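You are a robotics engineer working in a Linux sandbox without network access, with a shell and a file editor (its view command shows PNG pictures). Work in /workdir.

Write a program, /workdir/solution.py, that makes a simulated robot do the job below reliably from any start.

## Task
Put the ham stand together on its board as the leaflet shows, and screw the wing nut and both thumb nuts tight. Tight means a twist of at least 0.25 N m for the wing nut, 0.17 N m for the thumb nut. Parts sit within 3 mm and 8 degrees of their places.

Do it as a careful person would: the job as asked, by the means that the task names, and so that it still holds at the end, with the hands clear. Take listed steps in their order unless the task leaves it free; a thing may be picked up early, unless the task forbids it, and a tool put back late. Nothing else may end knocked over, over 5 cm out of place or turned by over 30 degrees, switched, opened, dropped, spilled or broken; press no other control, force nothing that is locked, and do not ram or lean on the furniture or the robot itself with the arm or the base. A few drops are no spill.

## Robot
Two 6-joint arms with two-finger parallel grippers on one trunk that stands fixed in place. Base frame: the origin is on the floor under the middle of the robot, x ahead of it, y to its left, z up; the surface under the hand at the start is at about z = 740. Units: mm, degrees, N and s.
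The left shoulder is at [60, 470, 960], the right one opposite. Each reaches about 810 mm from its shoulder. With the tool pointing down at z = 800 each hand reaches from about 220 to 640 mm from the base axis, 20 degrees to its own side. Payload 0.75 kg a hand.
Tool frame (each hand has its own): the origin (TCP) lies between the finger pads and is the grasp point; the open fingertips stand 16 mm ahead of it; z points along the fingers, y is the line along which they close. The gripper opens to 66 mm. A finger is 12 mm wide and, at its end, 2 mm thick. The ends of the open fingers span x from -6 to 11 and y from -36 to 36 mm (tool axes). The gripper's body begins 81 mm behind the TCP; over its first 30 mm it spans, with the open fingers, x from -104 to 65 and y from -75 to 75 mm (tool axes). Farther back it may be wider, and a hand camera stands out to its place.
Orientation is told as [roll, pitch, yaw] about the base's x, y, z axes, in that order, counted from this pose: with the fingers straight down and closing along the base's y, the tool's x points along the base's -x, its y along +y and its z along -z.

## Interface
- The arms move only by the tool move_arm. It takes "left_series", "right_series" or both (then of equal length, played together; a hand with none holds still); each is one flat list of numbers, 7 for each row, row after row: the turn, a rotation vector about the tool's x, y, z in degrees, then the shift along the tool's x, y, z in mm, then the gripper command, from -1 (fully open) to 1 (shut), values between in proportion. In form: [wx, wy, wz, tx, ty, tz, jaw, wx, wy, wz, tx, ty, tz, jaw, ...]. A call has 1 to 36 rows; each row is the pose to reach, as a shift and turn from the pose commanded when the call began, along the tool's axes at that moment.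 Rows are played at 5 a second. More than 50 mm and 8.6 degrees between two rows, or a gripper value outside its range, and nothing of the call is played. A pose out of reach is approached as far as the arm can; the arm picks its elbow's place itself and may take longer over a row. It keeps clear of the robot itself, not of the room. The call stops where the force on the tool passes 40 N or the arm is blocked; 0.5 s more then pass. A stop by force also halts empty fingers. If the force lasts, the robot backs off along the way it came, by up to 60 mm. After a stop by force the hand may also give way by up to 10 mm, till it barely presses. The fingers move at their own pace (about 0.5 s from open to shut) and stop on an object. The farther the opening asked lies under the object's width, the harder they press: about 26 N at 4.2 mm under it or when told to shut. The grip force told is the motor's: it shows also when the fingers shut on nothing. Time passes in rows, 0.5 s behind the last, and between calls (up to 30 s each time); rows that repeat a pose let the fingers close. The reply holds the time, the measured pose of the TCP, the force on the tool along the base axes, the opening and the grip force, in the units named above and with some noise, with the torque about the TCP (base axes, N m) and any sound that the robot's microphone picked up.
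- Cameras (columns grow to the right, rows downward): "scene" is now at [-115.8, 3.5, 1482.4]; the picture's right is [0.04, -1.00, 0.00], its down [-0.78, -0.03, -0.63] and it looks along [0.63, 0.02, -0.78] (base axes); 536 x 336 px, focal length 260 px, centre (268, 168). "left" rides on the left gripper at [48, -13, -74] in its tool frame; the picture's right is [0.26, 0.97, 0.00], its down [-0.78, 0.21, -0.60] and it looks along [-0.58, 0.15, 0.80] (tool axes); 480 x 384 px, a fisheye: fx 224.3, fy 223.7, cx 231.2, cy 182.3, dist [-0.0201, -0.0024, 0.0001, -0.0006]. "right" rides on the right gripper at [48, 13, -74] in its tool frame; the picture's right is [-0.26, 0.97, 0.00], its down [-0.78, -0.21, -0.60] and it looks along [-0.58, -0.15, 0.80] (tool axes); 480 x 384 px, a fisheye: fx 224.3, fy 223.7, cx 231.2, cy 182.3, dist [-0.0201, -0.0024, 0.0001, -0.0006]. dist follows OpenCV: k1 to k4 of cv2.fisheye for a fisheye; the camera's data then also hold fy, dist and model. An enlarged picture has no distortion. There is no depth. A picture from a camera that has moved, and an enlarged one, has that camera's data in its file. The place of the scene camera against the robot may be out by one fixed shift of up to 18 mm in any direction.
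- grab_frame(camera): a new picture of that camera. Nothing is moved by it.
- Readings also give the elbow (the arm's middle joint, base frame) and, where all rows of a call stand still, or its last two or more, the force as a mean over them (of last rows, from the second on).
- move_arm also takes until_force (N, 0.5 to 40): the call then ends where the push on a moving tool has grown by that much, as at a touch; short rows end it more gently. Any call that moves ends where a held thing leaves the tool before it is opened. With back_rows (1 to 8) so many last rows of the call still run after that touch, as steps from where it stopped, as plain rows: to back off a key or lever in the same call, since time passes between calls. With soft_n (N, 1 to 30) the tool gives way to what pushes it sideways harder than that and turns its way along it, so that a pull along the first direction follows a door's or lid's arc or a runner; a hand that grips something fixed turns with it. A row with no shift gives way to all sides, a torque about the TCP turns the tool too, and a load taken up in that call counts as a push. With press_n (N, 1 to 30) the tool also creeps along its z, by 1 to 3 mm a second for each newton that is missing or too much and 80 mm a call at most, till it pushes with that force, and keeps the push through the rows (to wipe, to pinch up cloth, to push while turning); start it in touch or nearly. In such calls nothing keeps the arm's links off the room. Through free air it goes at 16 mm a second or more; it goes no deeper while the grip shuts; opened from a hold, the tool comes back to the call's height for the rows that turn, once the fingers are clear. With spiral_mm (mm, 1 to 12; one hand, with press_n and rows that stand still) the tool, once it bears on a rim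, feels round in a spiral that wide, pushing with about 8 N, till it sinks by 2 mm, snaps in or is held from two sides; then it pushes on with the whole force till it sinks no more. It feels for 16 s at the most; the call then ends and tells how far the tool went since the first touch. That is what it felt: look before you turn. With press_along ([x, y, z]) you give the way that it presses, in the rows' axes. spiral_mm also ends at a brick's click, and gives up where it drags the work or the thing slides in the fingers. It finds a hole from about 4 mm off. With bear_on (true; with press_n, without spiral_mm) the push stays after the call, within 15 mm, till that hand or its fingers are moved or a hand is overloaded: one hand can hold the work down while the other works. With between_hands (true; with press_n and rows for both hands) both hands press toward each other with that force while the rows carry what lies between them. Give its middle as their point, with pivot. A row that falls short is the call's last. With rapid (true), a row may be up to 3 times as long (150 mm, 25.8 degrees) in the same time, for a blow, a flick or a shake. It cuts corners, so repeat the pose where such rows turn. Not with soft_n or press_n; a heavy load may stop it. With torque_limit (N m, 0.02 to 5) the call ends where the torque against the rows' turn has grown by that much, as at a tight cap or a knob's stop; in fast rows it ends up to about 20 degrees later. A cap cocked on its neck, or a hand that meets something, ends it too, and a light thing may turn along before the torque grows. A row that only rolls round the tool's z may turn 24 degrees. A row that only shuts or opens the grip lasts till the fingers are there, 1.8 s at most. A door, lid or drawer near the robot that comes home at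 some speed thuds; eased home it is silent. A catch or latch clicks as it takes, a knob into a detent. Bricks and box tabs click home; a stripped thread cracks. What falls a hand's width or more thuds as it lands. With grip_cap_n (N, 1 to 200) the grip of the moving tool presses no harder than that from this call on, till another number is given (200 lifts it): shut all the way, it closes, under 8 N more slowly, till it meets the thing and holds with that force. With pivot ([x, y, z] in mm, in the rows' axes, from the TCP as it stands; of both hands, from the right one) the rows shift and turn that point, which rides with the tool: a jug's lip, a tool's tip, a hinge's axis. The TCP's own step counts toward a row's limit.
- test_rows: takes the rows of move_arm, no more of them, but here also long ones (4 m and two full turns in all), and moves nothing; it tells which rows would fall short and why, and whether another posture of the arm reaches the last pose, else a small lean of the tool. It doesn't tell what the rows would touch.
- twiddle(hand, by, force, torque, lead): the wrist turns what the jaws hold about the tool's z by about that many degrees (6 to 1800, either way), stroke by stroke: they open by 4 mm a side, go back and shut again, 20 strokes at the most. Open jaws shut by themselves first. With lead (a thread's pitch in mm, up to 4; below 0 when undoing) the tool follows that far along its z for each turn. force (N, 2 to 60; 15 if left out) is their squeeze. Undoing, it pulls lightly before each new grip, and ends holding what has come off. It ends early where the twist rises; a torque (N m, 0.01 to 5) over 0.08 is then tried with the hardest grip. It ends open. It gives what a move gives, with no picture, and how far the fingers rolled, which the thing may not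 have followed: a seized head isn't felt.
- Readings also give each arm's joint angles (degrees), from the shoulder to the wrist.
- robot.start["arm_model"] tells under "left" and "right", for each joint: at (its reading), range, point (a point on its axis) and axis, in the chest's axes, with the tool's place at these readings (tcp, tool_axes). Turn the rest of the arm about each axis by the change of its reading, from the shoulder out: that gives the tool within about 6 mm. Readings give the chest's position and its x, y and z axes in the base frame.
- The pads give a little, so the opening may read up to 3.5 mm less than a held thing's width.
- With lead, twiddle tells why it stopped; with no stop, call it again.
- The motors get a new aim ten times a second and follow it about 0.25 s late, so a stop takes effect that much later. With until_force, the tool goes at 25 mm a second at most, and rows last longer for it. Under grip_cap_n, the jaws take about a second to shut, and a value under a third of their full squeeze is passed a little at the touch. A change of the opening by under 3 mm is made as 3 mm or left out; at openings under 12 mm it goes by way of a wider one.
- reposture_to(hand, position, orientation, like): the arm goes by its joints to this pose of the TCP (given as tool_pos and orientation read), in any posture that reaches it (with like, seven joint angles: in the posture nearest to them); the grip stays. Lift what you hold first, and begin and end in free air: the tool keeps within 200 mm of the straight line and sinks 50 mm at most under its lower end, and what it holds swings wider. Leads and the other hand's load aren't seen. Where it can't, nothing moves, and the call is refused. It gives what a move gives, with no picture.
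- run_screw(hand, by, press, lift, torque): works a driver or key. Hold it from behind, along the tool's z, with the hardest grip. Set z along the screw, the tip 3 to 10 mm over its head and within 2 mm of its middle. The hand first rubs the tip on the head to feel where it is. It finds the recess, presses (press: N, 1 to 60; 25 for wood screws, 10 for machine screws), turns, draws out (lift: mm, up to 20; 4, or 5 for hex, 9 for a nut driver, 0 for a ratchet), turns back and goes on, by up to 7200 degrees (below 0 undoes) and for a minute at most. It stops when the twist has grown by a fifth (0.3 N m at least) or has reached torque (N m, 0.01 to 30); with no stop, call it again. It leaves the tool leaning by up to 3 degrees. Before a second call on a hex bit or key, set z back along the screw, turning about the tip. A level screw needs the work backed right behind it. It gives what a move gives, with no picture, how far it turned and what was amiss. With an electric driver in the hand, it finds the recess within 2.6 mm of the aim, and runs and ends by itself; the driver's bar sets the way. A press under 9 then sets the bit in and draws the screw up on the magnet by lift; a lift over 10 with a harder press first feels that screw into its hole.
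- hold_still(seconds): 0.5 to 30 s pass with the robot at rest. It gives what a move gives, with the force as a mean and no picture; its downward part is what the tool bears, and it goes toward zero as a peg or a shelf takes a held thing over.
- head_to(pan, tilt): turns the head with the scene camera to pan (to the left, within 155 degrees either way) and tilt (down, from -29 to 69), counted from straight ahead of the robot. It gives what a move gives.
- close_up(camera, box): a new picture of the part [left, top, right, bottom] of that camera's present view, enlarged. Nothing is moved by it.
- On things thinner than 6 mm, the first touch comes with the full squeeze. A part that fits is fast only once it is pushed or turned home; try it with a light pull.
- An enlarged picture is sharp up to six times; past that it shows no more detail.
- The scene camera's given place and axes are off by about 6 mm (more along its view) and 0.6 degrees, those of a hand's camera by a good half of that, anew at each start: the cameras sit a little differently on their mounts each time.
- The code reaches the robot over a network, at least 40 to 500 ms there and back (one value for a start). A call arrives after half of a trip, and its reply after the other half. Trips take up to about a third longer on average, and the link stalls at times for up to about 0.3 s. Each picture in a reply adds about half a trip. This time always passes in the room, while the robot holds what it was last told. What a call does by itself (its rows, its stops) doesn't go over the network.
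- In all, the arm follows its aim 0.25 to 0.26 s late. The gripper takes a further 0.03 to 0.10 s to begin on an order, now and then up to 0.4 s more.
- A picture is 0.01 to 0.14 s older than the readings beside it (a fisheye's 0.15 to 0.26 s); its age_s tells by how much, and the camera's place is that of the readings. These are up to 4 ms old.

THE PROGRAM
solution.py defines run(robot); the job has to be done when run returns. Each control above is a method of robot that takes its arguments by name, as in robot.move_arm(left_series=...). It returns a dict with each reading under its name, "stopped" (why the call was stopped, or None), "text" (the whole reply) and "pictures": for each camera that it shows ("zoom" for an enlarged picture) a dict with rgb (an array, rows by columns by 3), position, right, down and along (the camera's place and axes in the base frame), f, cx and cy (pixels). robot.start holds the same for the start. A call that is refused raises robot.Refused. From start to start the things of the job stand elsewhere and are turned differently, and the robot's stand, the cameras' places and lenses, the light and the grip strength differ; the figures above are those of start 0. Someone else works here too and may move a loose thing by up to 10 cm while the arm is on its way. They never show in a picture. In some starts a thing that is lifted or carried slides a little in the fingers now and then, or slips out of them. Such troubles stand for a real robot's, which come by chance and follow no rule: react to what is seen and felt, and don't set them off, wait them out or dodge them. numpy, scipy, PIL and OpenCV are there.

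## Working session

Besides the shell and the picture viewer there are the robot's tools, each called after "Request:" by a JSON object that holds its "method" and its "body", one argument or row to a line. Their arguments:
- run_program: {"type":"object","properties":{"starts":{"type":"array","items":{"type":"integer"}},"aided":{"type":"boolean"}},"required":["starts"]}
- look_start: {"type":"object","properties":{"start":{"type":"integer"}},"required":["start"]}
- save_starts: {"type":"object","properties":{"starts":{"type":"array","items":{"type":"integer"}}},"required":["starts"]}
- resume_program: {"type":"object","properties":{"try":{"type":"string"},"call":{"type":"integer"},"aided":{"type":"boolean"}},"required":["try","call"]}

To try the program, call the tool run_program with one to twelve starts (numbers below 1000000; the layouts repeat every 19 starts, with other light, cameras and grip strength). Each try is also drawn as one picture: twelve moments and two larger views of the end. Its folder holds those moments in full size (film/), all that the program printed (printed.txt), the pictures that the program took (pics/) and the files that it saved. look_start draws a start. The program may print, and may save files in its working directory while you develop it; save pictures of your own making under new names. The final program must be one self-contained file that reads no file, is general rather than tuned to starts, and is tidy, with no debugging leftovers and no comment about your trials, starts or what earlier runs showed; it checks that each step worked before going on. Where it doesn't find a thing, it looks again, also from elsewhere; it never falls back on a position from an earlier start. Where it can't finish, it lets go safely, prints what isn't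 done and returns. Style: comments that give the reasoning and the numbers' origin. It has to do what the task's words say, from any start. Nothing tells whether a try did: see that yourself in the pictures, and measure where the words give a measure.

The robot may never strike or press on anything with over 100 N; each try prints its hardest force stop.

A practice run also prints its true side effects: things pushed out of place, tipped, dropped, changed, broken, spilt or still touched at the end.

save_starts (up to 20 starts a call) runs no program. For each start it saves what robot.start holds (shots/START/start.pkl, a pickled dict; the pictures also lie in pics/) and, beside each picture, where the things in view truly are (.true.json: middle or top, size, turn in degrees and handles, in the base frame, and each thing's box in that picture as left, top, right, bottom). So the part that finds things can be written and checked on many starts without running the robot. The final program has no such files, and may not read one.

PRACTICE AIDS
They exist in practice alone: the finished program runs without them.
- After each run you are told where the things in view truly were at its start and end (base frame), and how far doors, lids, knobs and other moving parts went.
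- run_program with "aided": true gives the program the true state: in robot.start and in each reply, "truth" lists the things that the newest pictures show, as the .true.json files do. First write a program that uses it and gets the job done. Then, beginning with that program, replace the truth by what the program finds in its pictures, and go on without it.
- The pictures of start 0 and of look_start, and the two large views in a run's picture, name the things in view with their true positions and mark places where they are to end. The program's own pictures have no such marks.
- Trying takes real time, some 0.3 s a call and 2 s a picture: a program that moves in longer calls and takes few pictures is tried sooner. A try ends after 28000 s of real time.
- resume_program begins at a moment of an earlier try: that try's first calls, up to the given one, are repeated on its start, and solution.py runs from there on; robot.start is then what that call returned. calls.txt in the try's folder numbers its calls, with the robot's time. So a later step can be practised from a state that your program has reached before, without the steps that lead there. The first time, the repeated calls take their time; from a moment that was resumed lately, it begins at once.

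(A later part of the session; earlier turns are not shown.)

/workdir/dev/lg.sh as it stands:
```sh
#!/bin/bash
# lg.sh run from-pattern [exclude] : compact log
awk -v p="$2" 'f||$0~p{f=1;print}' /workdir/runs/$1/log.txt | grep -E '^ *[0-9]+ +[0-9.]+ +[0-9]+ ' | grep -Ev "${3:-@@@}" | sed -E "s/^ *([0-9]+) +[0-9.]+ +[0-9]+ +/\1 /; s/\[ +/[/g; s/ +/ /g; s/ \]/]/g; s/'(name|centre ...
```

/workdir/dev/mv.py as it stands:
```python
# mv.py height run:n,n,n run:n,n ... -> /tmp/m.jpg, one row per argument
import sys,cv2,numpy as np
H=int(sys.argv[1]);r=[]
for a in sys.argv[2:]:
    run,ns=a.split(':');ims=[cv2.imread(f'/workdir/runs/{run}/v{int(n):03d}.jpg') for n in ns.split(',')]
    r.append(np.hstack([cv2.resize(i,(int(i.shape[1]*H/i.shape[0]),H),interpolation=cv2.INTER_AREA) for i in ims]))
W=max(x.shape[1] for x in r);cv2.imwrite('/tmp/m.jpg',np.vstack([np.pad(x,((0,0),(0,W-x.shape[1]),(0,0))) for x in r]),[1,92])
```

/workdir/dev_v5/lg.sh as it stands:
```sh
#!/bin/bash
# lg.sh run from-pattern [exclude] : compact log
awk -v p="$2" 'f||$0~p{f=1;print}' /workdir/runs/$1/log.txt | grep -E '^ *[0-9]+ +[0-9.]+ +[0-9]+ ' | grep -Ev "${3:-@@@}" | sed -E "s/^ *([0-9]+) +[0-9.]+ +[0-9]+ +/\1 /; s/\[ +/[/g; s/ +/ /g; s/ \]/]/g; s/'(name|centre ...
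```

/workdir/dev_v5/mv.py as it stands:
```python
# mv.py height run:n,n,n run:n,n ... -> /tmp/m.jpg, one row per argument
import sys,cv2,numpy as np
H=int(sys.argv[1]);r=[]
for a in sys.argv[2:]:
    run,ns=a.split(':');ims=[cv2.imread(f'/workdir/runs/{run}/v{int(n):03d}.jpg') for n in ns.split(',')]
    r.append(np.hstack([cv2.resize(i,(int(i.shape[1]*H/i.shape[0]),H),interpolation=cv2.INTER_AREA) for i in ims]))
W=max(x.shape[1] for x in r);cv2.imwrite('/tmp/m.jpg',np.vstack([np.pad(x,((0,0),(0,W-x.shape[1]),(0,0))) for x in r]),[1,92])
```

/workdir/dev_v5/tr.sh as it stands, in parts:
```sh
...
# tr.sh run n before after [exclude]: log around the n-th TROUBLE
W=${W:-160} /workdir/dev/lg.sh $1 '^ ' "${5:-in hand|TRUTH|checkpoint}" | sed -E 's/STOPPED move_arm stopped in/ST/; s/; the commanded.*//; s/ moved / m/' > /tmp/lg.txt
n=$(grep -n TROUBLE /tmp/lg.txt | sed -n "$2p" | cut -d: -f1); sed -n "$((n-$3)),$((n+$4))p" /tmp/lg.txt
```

```bash
cd /workdir; W=150 dev/lg.sh 029_start43 '^ ' 'TRUTH' | awk '$1>=176 && $1<=200' | sed 's/ moved / m/'; python3 dev/mv.py 330 029_start43:98,100,103,104 029_start43:105,106,109,120
```

```text
176 width 39.80 of 40 21.70
178 v89 left 0.95 upright:394:0.95 m[0.88 0.38]
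178 in hand [4.7 0.3 124.] 39.80
178 travel left [379. 233. 1083.] via 1 18
181 v90 left 0.93 upright:171:0.93 m[0.34 0.17]
181 in hand [4.4 0.5 123.9] 39.80
181 v91 left 0.83 board:22:0.83 m[2.04 0.28]
182 v92 scene 0.70 board:148:0.89 dish:64:0.83 upright:136:0.43 m[0.65 0.18]
182 v93 scene 0.73 board:145:0.90 dish:64:0.84 upright:135:0.48 m[0.98 0.5]
182 line up upright [-2.76 -1.21 12.03] miss 4.22 doubt 0.78
183 arrive left [1.4 -0.6 1.6] 0.23 3.00
184 arrive left [0.1 1.2 1.7] 0.38 3.60
185 arrive left [0. -0.1 1.5] 0.46 3.10
186 v94 left 0.95 upright:174:0.95 m[0.14 0.06]
186 in hand [4.4 0.5 123.7] 39.80
186 v95 left 0.74 board:20:0.74 m[0.36 0.13]
187 v96 scene 0.71 board:147:0.89 dish:69:0.83 upright:135:0.45 m[0.18 0.02]
187 v97 scene 0.72 board:145:0.91 dish:68:0.83 upright:135:0.46 m[0.32 0.08]
187 line up upright [-0.52 -0.32 5.01] miss 0.93 doubt 0.75
188 entered upright [0.1 1.47 182.99] of 178 14.50
189 v98 left 0.90 upright:179:0.90 m[0.67 0.31]
189 in hand [5.2 0.2 123.6] 39.80
189 v99 left 0.85 board:25:0.85 m[0.73 0.1]
190 v100 scene 0.73 board:146:0.89 dish:68:0.88 upright:137:0.47 m[0.08 0.03]
192 v101 left 0.94 upright:179:0.94 m[0.36 0.16]
192 in hand [5.3 -0. 123.6] 39.80
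192 v102 left 0.78 board:24:0.78 m[0.26 0.07]
193 v103 scene 0.74 board:149:0.92 dish:76:0.85 upright:134:0.48 m[0.13 0.01]
193 line up upright [-1.78 -0.61 15.12] miss 4.27 doubt 0.71
194 arrive left [-0.5 -0.2 2.3] 0.67 4.30
195 arrive left [0.3 -0.8 2.3] 0.46 4.40
196 arrive left [-0.5 -0.2 2.1] 0.23 5.90
197 arrive left [-0.6 0.1 2.1] 0.48 7.70
198 v104 left 0.94 upright:182:0.94 m[0.65 0.32]
198 in hand [5. -0.1 123.5] 39.80
198 v105 left 0.85 board:21:0.85 m[0.55 0.08]
199 v106 scene 0.72 board:146:0.90 dish:71:0.86 upright:136:0.46 m[0.09 0.02]
199 line up upright [0.05 -0.85 5.21] miss 1.15 doubt 0.70
200 arrive left [-1.4 -0.7 1.7] 0.35 8.80
```

View /tmp/m.jpg

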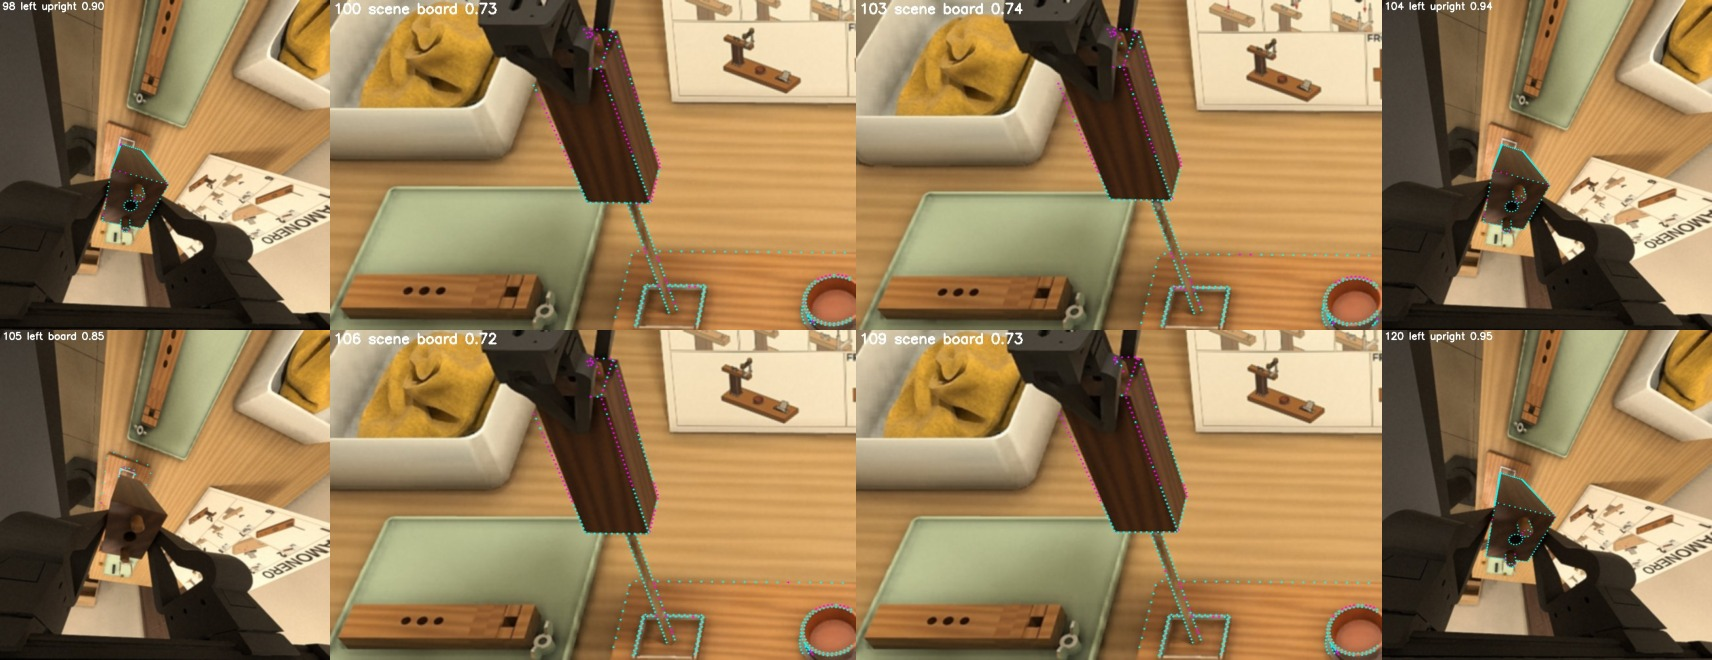

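```bash
cd /workdir; ls runs/029_start43 | grep -v '^v[0-9]'; sed -n 178,183p runs/029_start43/calls.txt | cut -c1-300; ls runs/029_start43/pics | sed -n '200,212p'; cat dev/c_vision.py
```

```text
calls.txt
ck_s1.pkl
ck_s2.pkl
ck_s3.pkl
film
film.png
log.txt
pics
printed.txt
solution.py
178 323.2 s close_up
179 331.4 s move_arm
180 335.5 s move_arm
181 335.7 s close_up
182 336.2 s close_up
183 338.8 s move_arm
231_zoom.png
237_zoom.json
237_zoom.png
238_zoom.json
238_zoom.png
243_zoom.json
243_zoom.png
244_zoom.json
244_zoom.png
250_zoom.json
250_zoom.png
251_zoom.json
251_zoom.png


# ---------------------------------------------------------------------------
# Belief: one Gaussian over small corrections to all poses (a Kalman filter).
# Cameras, arms and parts are all off by more than the holes allow; what counts
# is their relative pose, which the shared covariance keeps exact.
# ---------------------------------------------------------------------------
class Belief:
    def __init__(self):
        self.cov = np.zeros((0, 0))
        self.members = []

    def enrol(self, member, sigma):
        first = len(self.cov)
        self.cov = np.pad(self.cov, (0, len(sigma)))
        member.belief, member.at = self, np.arange(first, len(self.cov))
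        self.cov[member.at, member.at] = np.square(sigma)
        self.members.append(member)

    def save(self):
        return [m.value for m in self.members], self.cov.copy()

    def restore(self, saved, change=None):
        self.cov = saved[1].copy()
        for member, value in zip(self.members, saved[0]):
            member.value = value
            if change is not None:
                member.nudge(change[member.at])

    def fade(self, at, keep, sigma):
        """These states keep only a share of what was known and gain fresh doubt."""
        scale = np.ones(len(self.cov))
        scale[at] = keep
        self.cov *= np.outer(scale, scale)
        self.cov[at, at] += np.square(sigma)

    def measure(self, rows, misses, sigma):
        """A linear measurement: rows @ correction should equal misses."""
        gain = self.cov @ rows.T @ np.linalg.inv(rows @ self.cov @ rows.T + np.diag(np.square(sigma)))
        self.restore(self.save(), gain @ misses)
        self.cov = self.cov - gain @ rows @ self.cov


class Frame:
    """A pose in the belief, given in its parent's axes (no parent: the base)."""
    veil = -0.25    # if it has a shape, that hides just what it covers

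    def __init__(self, belief, value, sigma, parent=None):
        self.value, self.parent = value, parent
        belief.enrol(self, sigma)

    def nudge(self, d):
        self.value = self.value @ pose(d[:3], rot(d[3:]))

    @property
    def T(self):
        return self.parent.T @ self.value if self.parent else self.value

    def jacobian(self):
        """The frame's small motion in the base frame for each state."""
        J = self.parent.jacobian() if self.parent else np.zeros((6, len(self.belief.cov)))
        J[:, self.at] += adjoint(self.T)
        return J

    def loosen(self, sigma, about=None):
        """Add doubt along the frame's own axes, or those of a pose in its parent."""
        A = np.eye(6) if about is None else adjoint(inv(self.value) @ about)
        self.belief.cov[np.ix_(self.at, self.at)] += A * np.square(sigma) @ A.T

    def doubt(self, other, point):
        """The largest standard deviation of a point of this frame against another frame."""
        J = np.c_[np.eye(3), np.cross(point, np.eye(3))] @ (self.jacobian() - other.jacobian())
        return np.sqrt(max(0.0, np.linalg.eigvalsh(J @ self.belief.cov @ J.T)[-1]))

    def put(self, T, sigma, parent=None):
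        """Forget the old pose: the frame is about at T in this parent."""
        self.value, self.parent = T, parent
        self.belief.fade(self.at, 0.0, sigma)

    def turn(self, yaw):
        """Turn the frame's own axes about z."""
        self.value = self.value @ flat(yaw=yaw)
        A = np.eye(len(self.belief.cov))
        A[np.ix_(self.at, self.at)] = adjoint(flat(yaw=-yaw))
        self.belief.cov = A @ self.belief.cov @ A.T

    def ride(self, parent):
        """Stay where it is, but go with another parent from now on."""
        T, J = self.T, self.jacobian()
        self.value, self.parent = (inv(parent.T) @ T if parent else T), parent
        A = np.eye(len(self.belief.cov))
        A[self.at] = adjoint(inv(T)) @ (J - parent.jacobian() if parent else J)
        self.belief.cov = A @ self.belief.cov @ A.T


# ---------------------------------------------------------------------------
# Pictures, and fitting the shapes' edges to them
# ---------------------------------------------------------------------------
BINS = 8            # edge directions told apart in the coarse search
HALF_EDGE = 0.035   # brightness step per pixel, relative, that counts as half an edge


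def camera_pose(picture):
    R = np.c_[picture["right"], picture["down"], picture["along"]]
    return pose(picture["position"], Rotation.from_matrix(R).as_matrix())


class View:
    """A picture with its lens and the Frame of the camera that took it."""

    def __init__(self, picture, camera):
        self.camera = camera
        self.f = np.array([picture["f"], picture.get("fy", picture["f"])])
        self.centre = np.array([picture["cx"], picture["cy"]]) - 0.5
        self.fisheye = picture["dist"] if picture.get("model") == "fisheye" else None
        self.rgb = cv2.GaussianBlur(picture["rgb"].astype(np.float32), (0, 0), 0.8)
        self.size = np.array(self.rgb.shape[1::-1])
        self.responses = {}

    def pixels(self, points):
        """Points in the camera's axes to columns and rows."""
        xy, z = points[..., :2], points[..., 2:]
        if self.fisheye is None:
            return self.centre + self.f * xy / np.maximum(z, 1.0)
        r = norm(xy)[..., None] + 1e-9
        angle = np.minimum(np.arctan2(r, z), 1.5)
        bent = angle * (1 + sum(k * angle ** (2 * i + 2) for i, k in enumerate(self.fisheye)))
        return self.centre + self.f * bent * xy / r

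    def project(self, points):
        return self.pixels(carry(inv(self.camera.T), points))

    def contains(self, uv, margin=4):
        inside = ((uv > margin) & (uv < self.size - 1 - margin)).all(-1)
        if self.fisheye is not None:    # the lens's circle ends at about one radian
            inside &= norm((uv - self.centre) / self.f) < 0.98
        return inside

    def colour(self, uv):
        grid = uv.reshape(len(uv), -1, 2).astype(np.float32)
        found = cv2.remap(self.rgb, grid, None, cv2.INTER_LINEAR, borderMode=cv2.BORDER_REPLICATE)
        return found.reshape(*uv.shape[:-1], 3)

    def response(self, reach):
        """For each direction, how well an edge shows within reach pixels, 0 to 1."""
        if 0 not in self.responses:
            gx, gy = (cv2.Sobel(self.rgb, cv2.CV_32F, *d, scale=1 / 8) for d in ((1, 0), (0, 1)))
            xx, yy, xy = (cv2.blur((a * b).sum(2), (3, 3)) for a, b in ((gx, gx), (gy, gy), (gx, gy)))
            step = np.sqrt(np.hypot(xx - yy, 2 * xy)) / (self.rgb.mean(2) + 25)
            angle = 0.5 * np.arctan2(2 * xy, xx - yy)
            self.responses[0] = np.array([
                step ** 2 / (step ** 2 + (1.5 * HALF_EDGE) ** 2) * np.cos(angle - np.float32(b * np.pi / BINS)) ** 8
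                for b in range(BINS)])
        if reach not in self.responses:
            disc = cv2.getStructuringElement(cv2.MORPH_ELLIPSE, (2 * reach + 1,) * 2)
            self.responses[reach] = np.array([
                cv2.blur(cv2.dilate(r, disc), (reach | 1,) * 2) for r in self.responses[0]])
        return self.responses[reach]

    def score(self, uv, normals, reach):
        """The edge response under points (..., n, 2), for each point."""
        bins = np.round(np.arctan2(normals[:, 1], normals[:, 0]) * BINS / np.pi).astype(int) % BINS
        u, v = np.moveaxis(np.clip(np.round(uv), 0, self.size - 1).astype(int), -1, 0)
        return self.response(reach)[bins, v, u]

    def crossings(self, uv, normals, reach):
        """Edges met along each normal: their offsets and their strengths, 0 to 1."""
        t = np.arange(-reach - 2, reach + 3)
        along = normals[:, None, ::-1] * (1, -1)
        line = uv[:, None] + t[:, None] * normals[:, None]
        profile = sum(self.colour(line + s * along) for s in (-1.5, 0, 1.5)) / 3
        slope = norm(profile[:, 2:] - profile[:, :-2]) / 2
        a, b, c = slope[:, :-2], slope[:, 1:-1], slope[:, 2:]
        peak = (b > a) & (b >= c)
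        offset = t[2:-2] + np.where(peak, 0.5 * (a - c) / np.minimum(a - 2 * b + c, -1e-6), 0)
        step = b / (profile[:, 2:-2].mean(2) + 25)
        return offset, peak * step ** 3 / (step ** 3 + HALF_EDGE ** 3)


class Sighting:
    """The edge points of one thing that one view should show."""

    def __init__(self, view, thing, blockers):
        self.view, self.thing = view, thing
        eye = view.camera.T[:3, 3]
        own_eye = carry(inv(thing.T), eye)
        per_mm = view.f[0] / norm(own_eye - np.vstack(thing.shape.corners).mean(0))
        points, tangents, slack = thing.shape.edges(own_eye, max(0.7, 6 / per_mm))
        shown = np.flatnonzero(view.contains(view.project(carry(thing.T, points))))
        for other in blockers:
            to_other = inv(other.T)
            grown = -0.25 if other is thing else other.veil
            shown = shown[~other.shape.hides(carry(to_other, eye), carry(to_other @ thing.T, points[shown]), grown)]
        self.points, self.tangents = points[shown], tangents[shown]
        self.noise = np.hypot(0.4, slack[shown] * per_mm)
        self.support = 0.0

    def linearise(self):
        """Pixels, edge normals, and how the pixels go with the states."""
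        T, camera = self.thing.T, self.view.camera.T
        world = carry(T, self.points)
        seen = carry(inv(camera), world)
        self.uv = self.view.pixels(seen)
        by_shift = np.stack([(self.view.pixels(seen + 0.01 * axis) - self.uv) / 0.01 for axis in camera[:3, :3]], 2)
        along = np.einsum("nij,nj->ni", by_shift, self.tangents @ T[:3, :3].T)
        self.normals = along[:, ::-1] * (1, -1) / (norm(along)[:, None] + 1e-9)
        self.by_twist = np.concatenate([by_shift, np.cross(world[:, None], by_shift)], 2)
        self.twist = self.thing.jacobian() - self.view.camera.jacobian()


def search_edges(belief, sightings, beam=12):
    """Coarse to fine, try corrections along the belief's most doubtful directions.

    Returns the best correction and how many pixels it may still be off."""
    scale = np.sqrt(abs(np.diag(belief.cov))) + 1e-6
    values, vectors = np.linalg.eigh(belief.cov / np.outer(scale, scale))
    root = scale[:, None] * vectors * np.sqrt(np.maximum(values, 0))
    some = [slice(None, None, max(1, len(s.uv) // 120)) for s in sightings]
    flows = [s.by_twist[k] @ (s.twist @ root) for s, k in zip(sightings, some)]
    stack = np.concatenate(flows).reshape(-1, len(root))
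    _, size, modes = np.linalg.svd(stack, full_matrices=False)
    size = size[:5] / np.sqrt(len(stack) / 2)       # pixels per standard deviation
    count = max(1, int((size > 1.0).sum()))
    size, modes = size[:count], modes[:count]
    flows = [(f @ modes.T).astype(np.float32) for f in flows]

    def axes(reach, limit):
        steps = [np.arange(-n, n + 1) for n in np.minimum(np.round(3.3 * size / (1.5 * reach)), limit)]
        return [s * 1.5 * reach / px for s, px in zip(steps, size)]

    reach = 2
    while np.prod([len(a) for a in axes(reach, 99)]) > 8000:
        reach *= 2
    tried = np.array(list(itertools.product(*axes(reach, 99))), np.float32)
    while True:
        total = sum(s.view.score(s.uv[k] + np.tensordot(tried, f, (1, 2)), s.normals[k], reach).sum(1)
                    for s, k, f in zip(sightings, some, flows))
        merit = total / (len(stack) / 2) - 0.003 * (tried ** 2).sum(1)
        tried = tried[np.argsort(-merit)[:beam]]
        if reach == 1:
            return root @ modes.T @ tried[0]
        reach //= 2
        around = np.array(list(itertools.product(*axes(reach, 1))), np.float32)
        tried = np.unique((tried[:, None] + around).reshape(-1, count).round(4), axis=0)


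def fit_edges(belief, views, things, blockers):
    """Update the belief from the views. Returns the sightings, each with its
    support: the share of its edge points at which the picture shows an edge."""
    def sight():
        found = [Sighting(v, t, blockers) for v in views for t in things]
        found = [s for s in found if len(s.points) >= 8]
        for s in found:
            s.linearise()
        return found

    prior, sightings = belief.save(), sight()
    if not sightings:
        return []
    change = search_edges(belief, sightings)
    eye, posterior = np.eye(len(change)), prior[1]
    for k, blur in enumerate((4, 3, 2.2, 1.6, 1.2, 0.9, 0.6, 0.5, 0.5)):
        belief.restore(prior, change)
        if k in (0, 4):
            sightings = sight()
        information, pull = 0 * eye, 0 * change
        for s in sightings:
            s.linearise()
            width = np.hypot(s.noise, blur)[:, None]
            offset, strength = s.view.crossings(s.uv, s.normals, int(min(14, 3 * width.max())))
            match = strength * np.exp(-0.5 * (offset / width) ** 2)
            total = match.sum(1) + 1e-9
            miss = (match * offset).sum(1) / total
            # Neighbouring points share their errors, so many count no more than 40.
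            weight = total / (total + 0.3) / width[:, 0] ** 2 * min(1.0, 40 / len(miss))
            rows = np.einsum("ni,nij->nj", s.normals, s.by_twist)
            information += s.twist.T @ (rows.T * weight) @ rows @ s.twist
            pull += s.twist.T @ (rows.T @ (weight * miss))
            s.matched = np.minimum(1.0, 1.5 * match.max(1))
            s.support = s.matched.mean()
        posterior = np.linalg.solve(eye + prior[1] @ information, prior[1])
        change = posterior @ (pull + information @ change)
    belief.restore(prior, change)
    belief.cov = (posterior + posterior.T) / 2
    return sightings
```

```bash
cd /workdir; python3 dev/mv.py 600 029_start43:92,96; W=150 dev/lg.sh 029_start43 '^ ' 'TRUTH|arrive|in hand' | awk '$1>=12 && $1<=50 || $1>=150 && $1<=176' | sed 's/ moved / m/' | grep -v 'find\|found' | head -70; ls runs/029_start43/pics | wc -l
```

```text
13 v1 left 0.63 board:291:0.63 m[17.01 2.4]
15 v2 left 0.95 fingers:62:0.95 m[3.94 0.19]
17 v3 left 1.00 fingers:160:1.00 m[0.08 0.07]
19 v4 left 0.96 fingers:86:0.96 m[0.08 0.05]
19 travel left [425. 201. 909.] via 1 18
21 v5 left 0.56 board:270:0.56 m[4.27 0.82]
21 travel left [250. 560. 1100.] via 0 18
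22 travel right [453. -31. 910.] via 0 18
24 v6 right 0.94 board:189:0.94 m[21.17 7.41]
26 v7 right 1.00 fingers:66:1.00 m[2.63 0.19]
28 v8 right 0.99 fingers:158:0.99 m[0.07 0.05]
30 v9 right 0.99 fingers:82:0.99 m[0.04 0.05]
30 travel right [529. -86. 910.] via 0 18
32 v10 right 0.71 board:288:0.71 m[4.79 0.84]
32 travel right [250. -560. 1100.] via 0 18
33 ground 287.00 board [521.6 88.8 739.9] -83.03
34 checkpoint s1 34
34 fetch clamp bar right lean 0 w 20 cost 3.90 [338. -159. 740.] to [445. -315. 746.]
34 travel right [342. -158. 805.] via 0 18
36 v11 right 0.93 clamp bar:158:0.93 m[3.53 0.85]
38 v12 right 0.92 clamp bar:212:0.92 m[0.54 0.46]
40 v13 right 0.91 clamp bar:202:0.91 m[0.34 0.28]
40 grasp clamp bar miss [1.46 0.29 0.42] 0.49
41 width 19.10 of 20 21.80
43 v14 right 0.91 clamp bar:116:0.91 m[0.27 1.14]
43 travel right [446. -320. 800.] via 0 18
45 v15 right 0.94 clamp bar:115:0.94 m[0.46 0.68]
47 touch 12.61 9.31
48 touch 15.61 9.29
154 v71 left 0.90 dish:212:0.90 m[0.03 0.08]
154 v72 left 0.85 board:104:0.87 cradle:8:0.48 m[1.04 0.36]
155 v73 scene 0.89 board:238:0.91 cradle:165:0.86 m[0.08 0.07]
155 line up dish [-0.28 0.89 3.66] miss 1.00 doubt 0.41
156 entered dish [0.41 1.48 2.3] of 6.50 8.60
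157 v74 left 0.90 dish:212:0.90 m[0.04 0.04]
157 v75 left 0.82 board:97:0.82 m[0.36 0.03]
158 v76 scene 0.90 board:230:0.92 cradle:167:0.87 m[0.1 0.01]
159 touch 4.98 -0.05
160 v77 left 0.89 dish:212:0.89 m[0.05 0.02]
160 v78 left 0.83 board:98:0.83 m[0.17 0.05]
161 v79 scene 0.90 board:231:0.93 cradle:167:0.86 m[0.12 0.01]
161 down dish [0.37 1.74 1.9] [0.12 -0.17 -0.2] 15.10
165 v80 left 0.89 board:99:0.83 dish:235:0.92 m[0.74 0.06]
165 v81 left 0.92 dish:234:0.92 m[0.03 0.11]
166 v82 scene 0.91 board:278:0.94 cradle:166:0.86 dish:10:0.99 m[0.06 0.02]
166 v83 scene 0.00 dish:10:1.00 m[0.04 0.01]
166 v84 scene 0.00 dish:10:1.00 m[2.05 0.22]
166 v85 scene 0.00 dish:10:1.00 m[3.25 0.04]
166 fitted dish [0.34 1.65 1.23] [0.38 -0.91 -0.11]
167 checkpoint s3 167
167 fetch upright left lean 0 w 40 cost 0.80 [481. 544. 746.] to [381. 237. 769.]
167 travel left [479. 546. 952.] via 1 18
170 v86 left 0.91 upright:512:0.91 m[5.92 0.43]
172 v87 left 0.92 upright:539:0.92 m[0.39 0.1]
175 v88 left 0.96 upright:470:0.96 m[0.53 0.13]
175 grasp upright miss [0.57 0.72 0.58] 0.13
176 width 39.80 of 40 21.70
440
```

View /tmp/m.jpg

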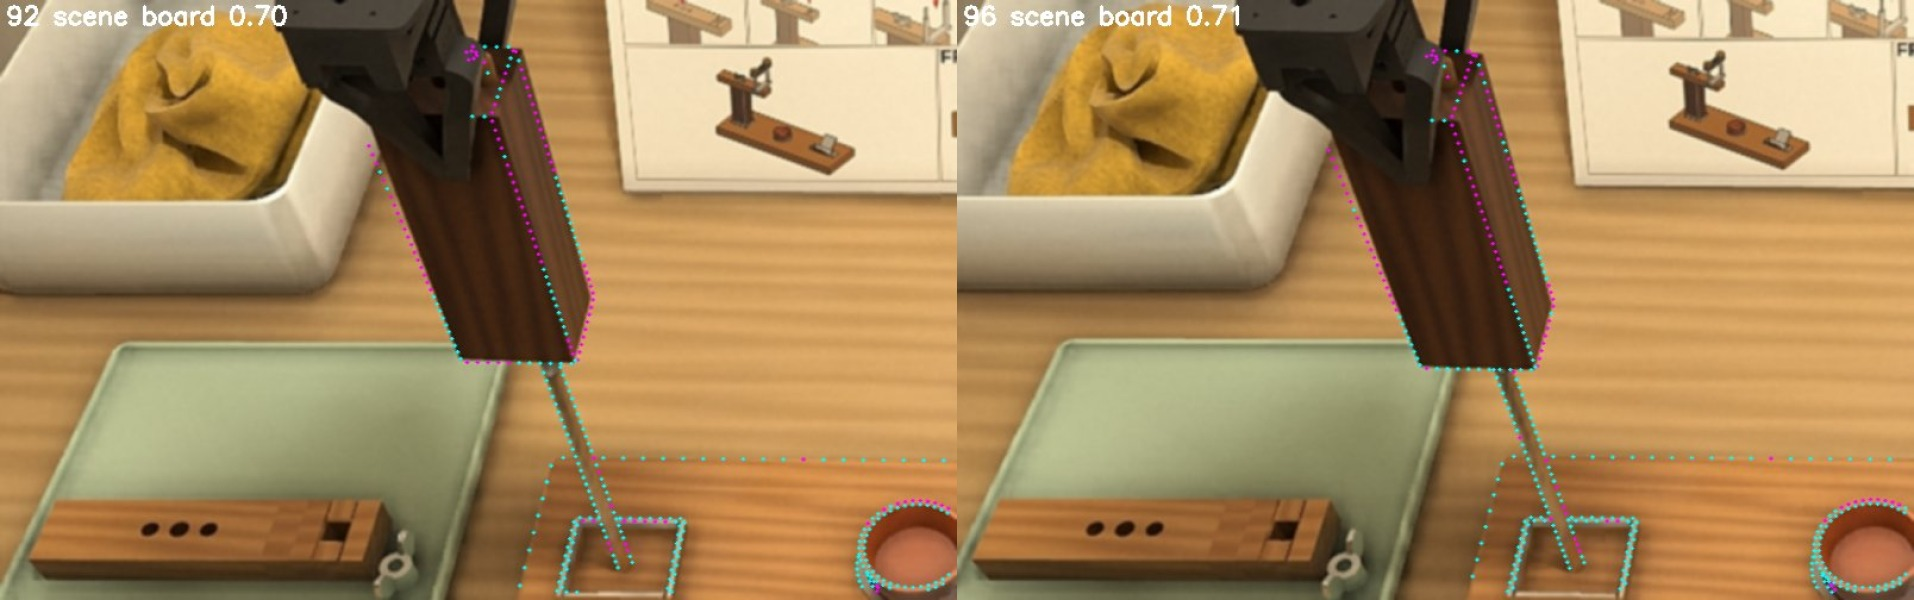

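```bash
cd /workdir; python3 dev/mv.py 480 029_start43:1,5,6,10; for d in runs/029_start* runs/023_start*; do echo -n "${d#runs/} "; grep -E ' v([0-9]|1[0-2]) (left|right) .*board' $d/log.txt | awk '{printf "%s %s m%s%s; ", $5,$6,$9,$10}'; echo; done
```

```text
029_start41 left 0.80 m[16.012.17]; left 0.90 m[9.851.19]; right 0.86 m[12.32.93]; right 0.82 m[4.130.95]; left 0.96 m[4.10.43]; left 0.95 m[0.60.05]; 
029_start43 left 0.63 m[17.012.4; left 0.56 m[4.270.82]; right 0.94 m[21.177.41]; right 0.71 m[4.790.84]; 
029_start44 left 0.74 m[19.12.78]; left 0.83 m[10.321.42]; right 0.88 m[18.341.89]; right 0.89 m[3.40.53]; left 0.89 m[3.270.69]; left 0.89 m[0.50.09]; 
029_start46 left 0.84 m[17.472.3; left 0.88 m[5.070.71]; right 0.85 m[11.282.47]; right 0.81 m[2.110.45]; 
029_start47 left 0.64 m[10.821.44]; left 0.88 m[8.161.26]; right 0.86 m[20.323.57]; right 0.85 m[1.740.49]; left 0.98 m[5.211.36]; left 0.96 m[0.290.06]; 
029_start48 left 0.73 m[24.925.8; left 0.86 m[12.141.48]; right 0.78 m[10.453.87]; right 0.59 m[20.172.57]; left 0.93 m[6.441.17]; left 0.92 m[0.190.06]; 
029_start59 left 0.65 m[22.453.15]; left 0.86 m[5.330.64]; right 0.87 m[22.184.19]; right 0.87 m[1.620.29]; left 0.75 m[3.481.1; left 0.84 m[0.090.11]; 
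029_start69 left 0.79 m[5.123.67]; left 0.80 m[4.10.44]; right 0.86 m[4.472.34]; right 0.87 m[3.820.37]; left 0.93 m[2.761.03]; left 0.91 m[0.320.03]; 
023_start38 left 0.79 m[34.864.52]; left 0.88 m[19.72.77]; right 0.88 m[14.443.73]; right 0.80 m[11.671.5; 
023_start39 left 0.88 m[15.542.67]; left 0.85 m[6.111.21]; right 0.90 m[7.836.22]; right 0.85 m[1.230.23]; left 0.72 m[2.0.49]; left 0.91 m[1.10.62]; 
023_start40 left 0.71 m[21.932.61]; left 0.88 m[3.290.47]; right 0.90 m[11.464.48]; right 0.91 m[1.70.3]; left 0.65 m[2.130.64]; left 0.97 m[1.370.26]; 
023_start42 left 0.78 m[11.543.35]; left 0.79 m[2.340.49]; right 0.85 m[12.292.56]; right 0.85 m[2.310.46]; left 0.75 m[11.030.96]; left 0.92 m[1.750.22]; 
023_start45 left 0.77 m[15.331.11]; left 0.89 m[6.270.92]; right 0.80 m[4.475.49]; right 0.85 m[1.10.3]; left 0.77 m[1.380.25]; left 0.94 m[1.250.14]; 
023_start50 left 0.88 m[5.362.61]; left 0.86 m[5.90.86]; right 0.84 m[12.082.64]; right 0.87 m[3.340.39]; left 0.64 m[6.580.73]; left 0.98 m[1.510.25]; 
023_start51 left 0.57 m[45.187.67]; left 0.65 m[13.861.56]; right 0.90 m[14.573.32]; right 0.87 m[1.190.6; 
023_start52 left 0.78 m[19.72.46]; left 0.81 m[3.750.64]; right 0.83 m[20.23.46]; right 0.82 m[5.660.37]; left 0.79 m[2.080.1; left 1.00 m[1.160.39]; 
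```

View /tmp/m.jpg

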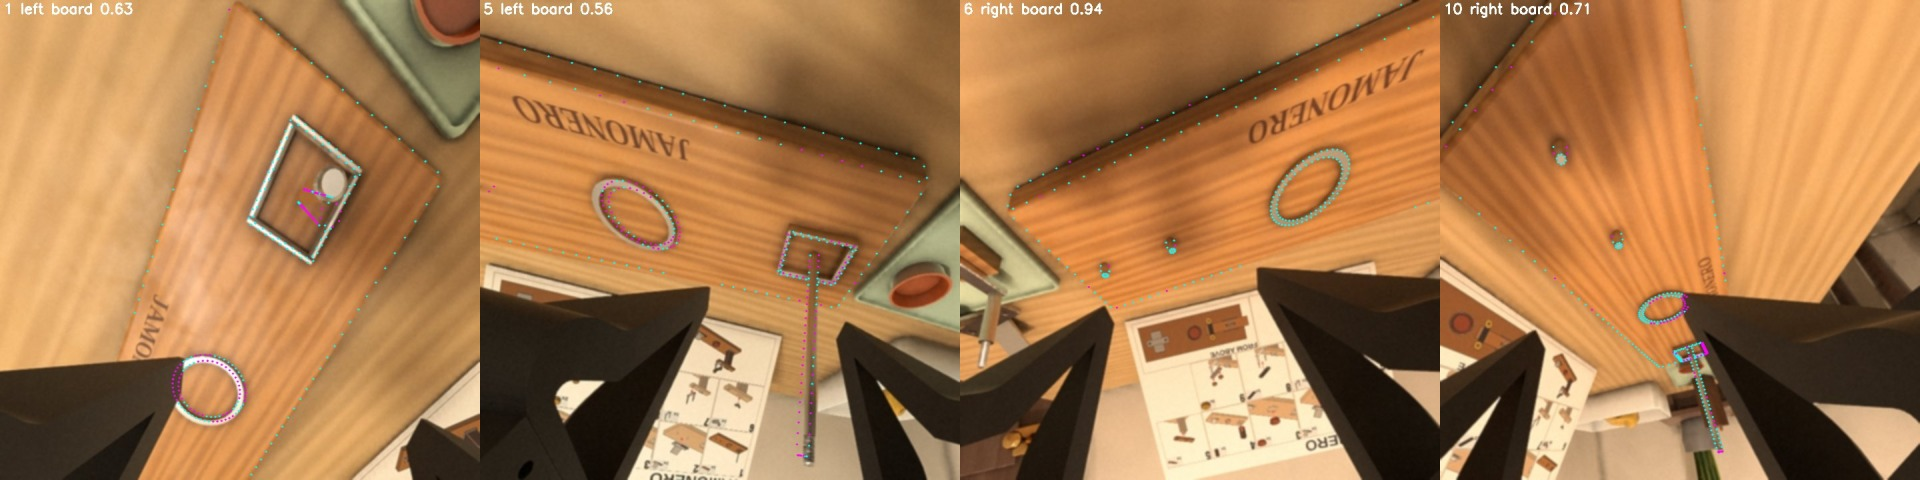

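```bash
cd /workdir; W=150 dev/lg.sh 029_start44 'fetch yoke' 'TRUTH|checkpoint' | sed -E 's/STOPPED move_arm stopped in/ST/; s/; the commanded.*//; s/ moved / m/' | head -78
```

```text
426 fetch yoke right lean 45 w 11 cost 2.30 [384. -211. 748.] to [315. 156. 911.]
426 travel left [250. 560. 1100.] via 0 18
427 travel right [347. -217. 901.] via 0 18
429 v198 right 0.85 yoke:167:0.85 m[2.9 0.9]
430 arrive right [-0.6 -0.5 -0.1] 0.25 2.60
431 v199 right 0.87 yoke:183:0.87 m[0.49 0.08]
432 arrive right [0.1 0.2 0.2] 0.40 2.80
433 v200 right 0.85 yoke:142:0.85 m[0.66 0.11]
433 grasp yoke miss [-0.74 -0.28 -0.38] 0.43
434 width 10.20 of 11 25.30
436 v201 right 0.48 yoke:89:0.48 m[2.01 1.56]
436 v202 right 0.64 yoke:78:0.64 m[11.93 1.69]
436 v203 right 0.85 yoke:68:0.85 m[9.87 1.19]
436 in hand [-57.5 35.2 66.6] 10.20
436 travel right [279. 150. 1029.] via 2 18
438 v204 right 0.19 yoke:54:0.19 m[0.4 0.22]
438 v205 right 0.56 yoke:38:0.56 m[17.11 8.53]
438 v206 right 0.47 yoke:45:0.47 m[27.39 12.65]
438 v207 right 0.41 yoke:40:0.41 m[18.62 6.23]
438 v208 right 0.67 yoke:32:0.67 m[20.63 10.32]
438 v209 right 0.45 yoke:63:0.45 m[20.03 6.25]
438 v210 right 0.61 yoke:31:0.61 m[26.25 10.23]
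438 v211 right 0.35 yoke:65:0.35 m[22.26 5.07]
438 v212 right 0.48 yoke:39:0.48 m[10.42 2.96]
438 v213 right 0.52 yoke:41:0.52 m[19.71 7.84]
438 v214 right 0.42 yoke:54:0.42 m[5.09 7.73]
438 v215 right 0.39 yoke:28:0.39 m[1.86 12.58]
438 v216 right 0.38 yoke:66:0.38 m[8.94 9.21]
438 v217 right 0.60 yoke:19:0.60 m[29.98 10.39]
438 v218 right 0.38 yoke:98:0.38 m[10.1 8.6]
438 v219 right 0.43 yoke:39:0.43 m[35.53 15.89]
438 v220 right 0.43 yoke:39:0.43 m[36.27 14.63]
438 v221 right 0.41 yoke:35:0.41 m[37.41 18.37]
438 v222 right 0.20 yoke:42:0.20 m[17.55 5.23]
438 v223 right 0.26 yoke:38:0.26 m[34.18 16.17]
438 v224 right 0.21 yoke:19:0.21 m[46.21 17.48]
438 v225 right 0.40 yoke:69:0.40 m[31.19 18.21]
438 in hand [-85. 41.6 67.6] 3.40
438 v226 right 0.80 board:16:0.71 upright:21:0.97 arm:49:0.88 wing nut:32:0.61 m[2.24 0.58]
439 v227 scene 0.75 board:37:0.96 upright:41:0.92 arm:175:0.88 wing nut:86:0.64 yoke:100:0.47 m[0.51 0.49]
439 line up yoke [19.25 5.4 -12.09] miss 22.59 doubt 1.39
440 arrive right [3.8 0.7 -11.3] 0.99 1.30
441 arrive right [0.5 -0.9 -0.6] 0.27 1.60
442 arrive right [0.2 -0.1 -0.5] 0.22 2.10
443 v228 right 0.71 yoke:32:0.71 m[0.55 0.12]
443 v229 right 0.73 yoke:34:0.73 m[3.62 1.25]
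443 in hand [-83.6 39.5 67.2] 3.40
443 v230 right 0.80 board:15:0.73 upright:10:0.90 arm:46:0.92 wing nut:31:0.61 m[1.46 0.17]
444 v231 scene 0.72 board:38:0.95 upright:42:0.96 arm:193:0.89 wing nut:86:0.63 yoke:127:0.35 m[0.09 0.01]
444 v232 scene 0.72 board:38:0.96 upright:42:0.97 arm:193:0.89 wing nut:86:0.63 yoke:127:0.36 m[0.13 0.01]
444 line up yoke [-0.3 0.35 2.11] miss 0.63 doubt 1.14
445 entered yoke [-0.2 0.26 10.87] of 18 1.60
446 v233 right 0.64 yoke:32:0.64 m[0.19 0.06]
446 v234 right 0.72 yoke:36:0.72 m[3.71 0.69]
446 in hand [-81. 40.5 64.8] 3.40
446 v235 right 0.78 board:17:0.67 upright:12:0.92 arm:47:0.93 wing nut:32:0.59 m[0.17 0.04]
447 v236 scene 0.81 board:38:0.94 upright:53:0.98 arm:194:0.91 wing nut:86:0.64 yoke:113:0.64 m[0.11 0.03]
449 v237 right 0.66 yoke:37:0.66 m[0.73 0.12]
449 v238 right 0.72 yoke:38:0.72 m[1.95 0.84]
449 v239 right 0.77 yoke:33:0.77 m[5.39 2.32]
449 in hand [-80.2 44.8 71.9] 3.40
449 v240 right 0.80 board:15:0.62 upright:17:1.00 arm:44:0.92 wing nut:29:0.59 m[0.39 0.13]
450 v241 scene 0.80 board:37:0.93 upright:37:0.99 arm:215:0.88 wing nut:87:0.69 yoke:128:0.63 m[0.08 0.01]
450 line up yoke [-6.27 3.59 10.44] miss 9.47 doubt 1.36
451 arrive right [-3. -6. -12.9] 0.11 1.40
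452 arrive right [-4.5 -7.5 -0.4] 0.94 -2.40
453 arrive right [-4.3 -8.5 -1.9] 0.89 -1.30
454 arrive right [-3.7 -8.3 -5.3] 0.23 0.50
455 v242 right 0.78 yoke:34:0.78 m[0.6 0.29]
455 in hand [-79.1 45.3 72.1] 3.40
455 v243 right 0.76 board:18:0.74 arm:39:0.93 wing nut:31:0.56 m[1.75 0.24]
456 v244 scene 0.83 board:39:0.92 upright:53:0.96 arm:179:0.93 wing nut:74:0.62 yoke:135:0.74 m[0.14 0.02]
456 line up yoke [8.11 -3.47 -1.94] miss 9.02 doubt 1.08
457 arrive right [-3.8 -5.8 -4.2] 0.21 0.00
458 arrive right [-4. -8. -2.3] 0.43 -1.10
459 arrive right [-3.1 -5.5 -2.3] 0.48 -0.40
460 arrive right [-3.8 -10.1 -10.] 2.23 -3.50
461 v245 right 0.71 yoke:34:0.71 m[0.17 0.04]
```

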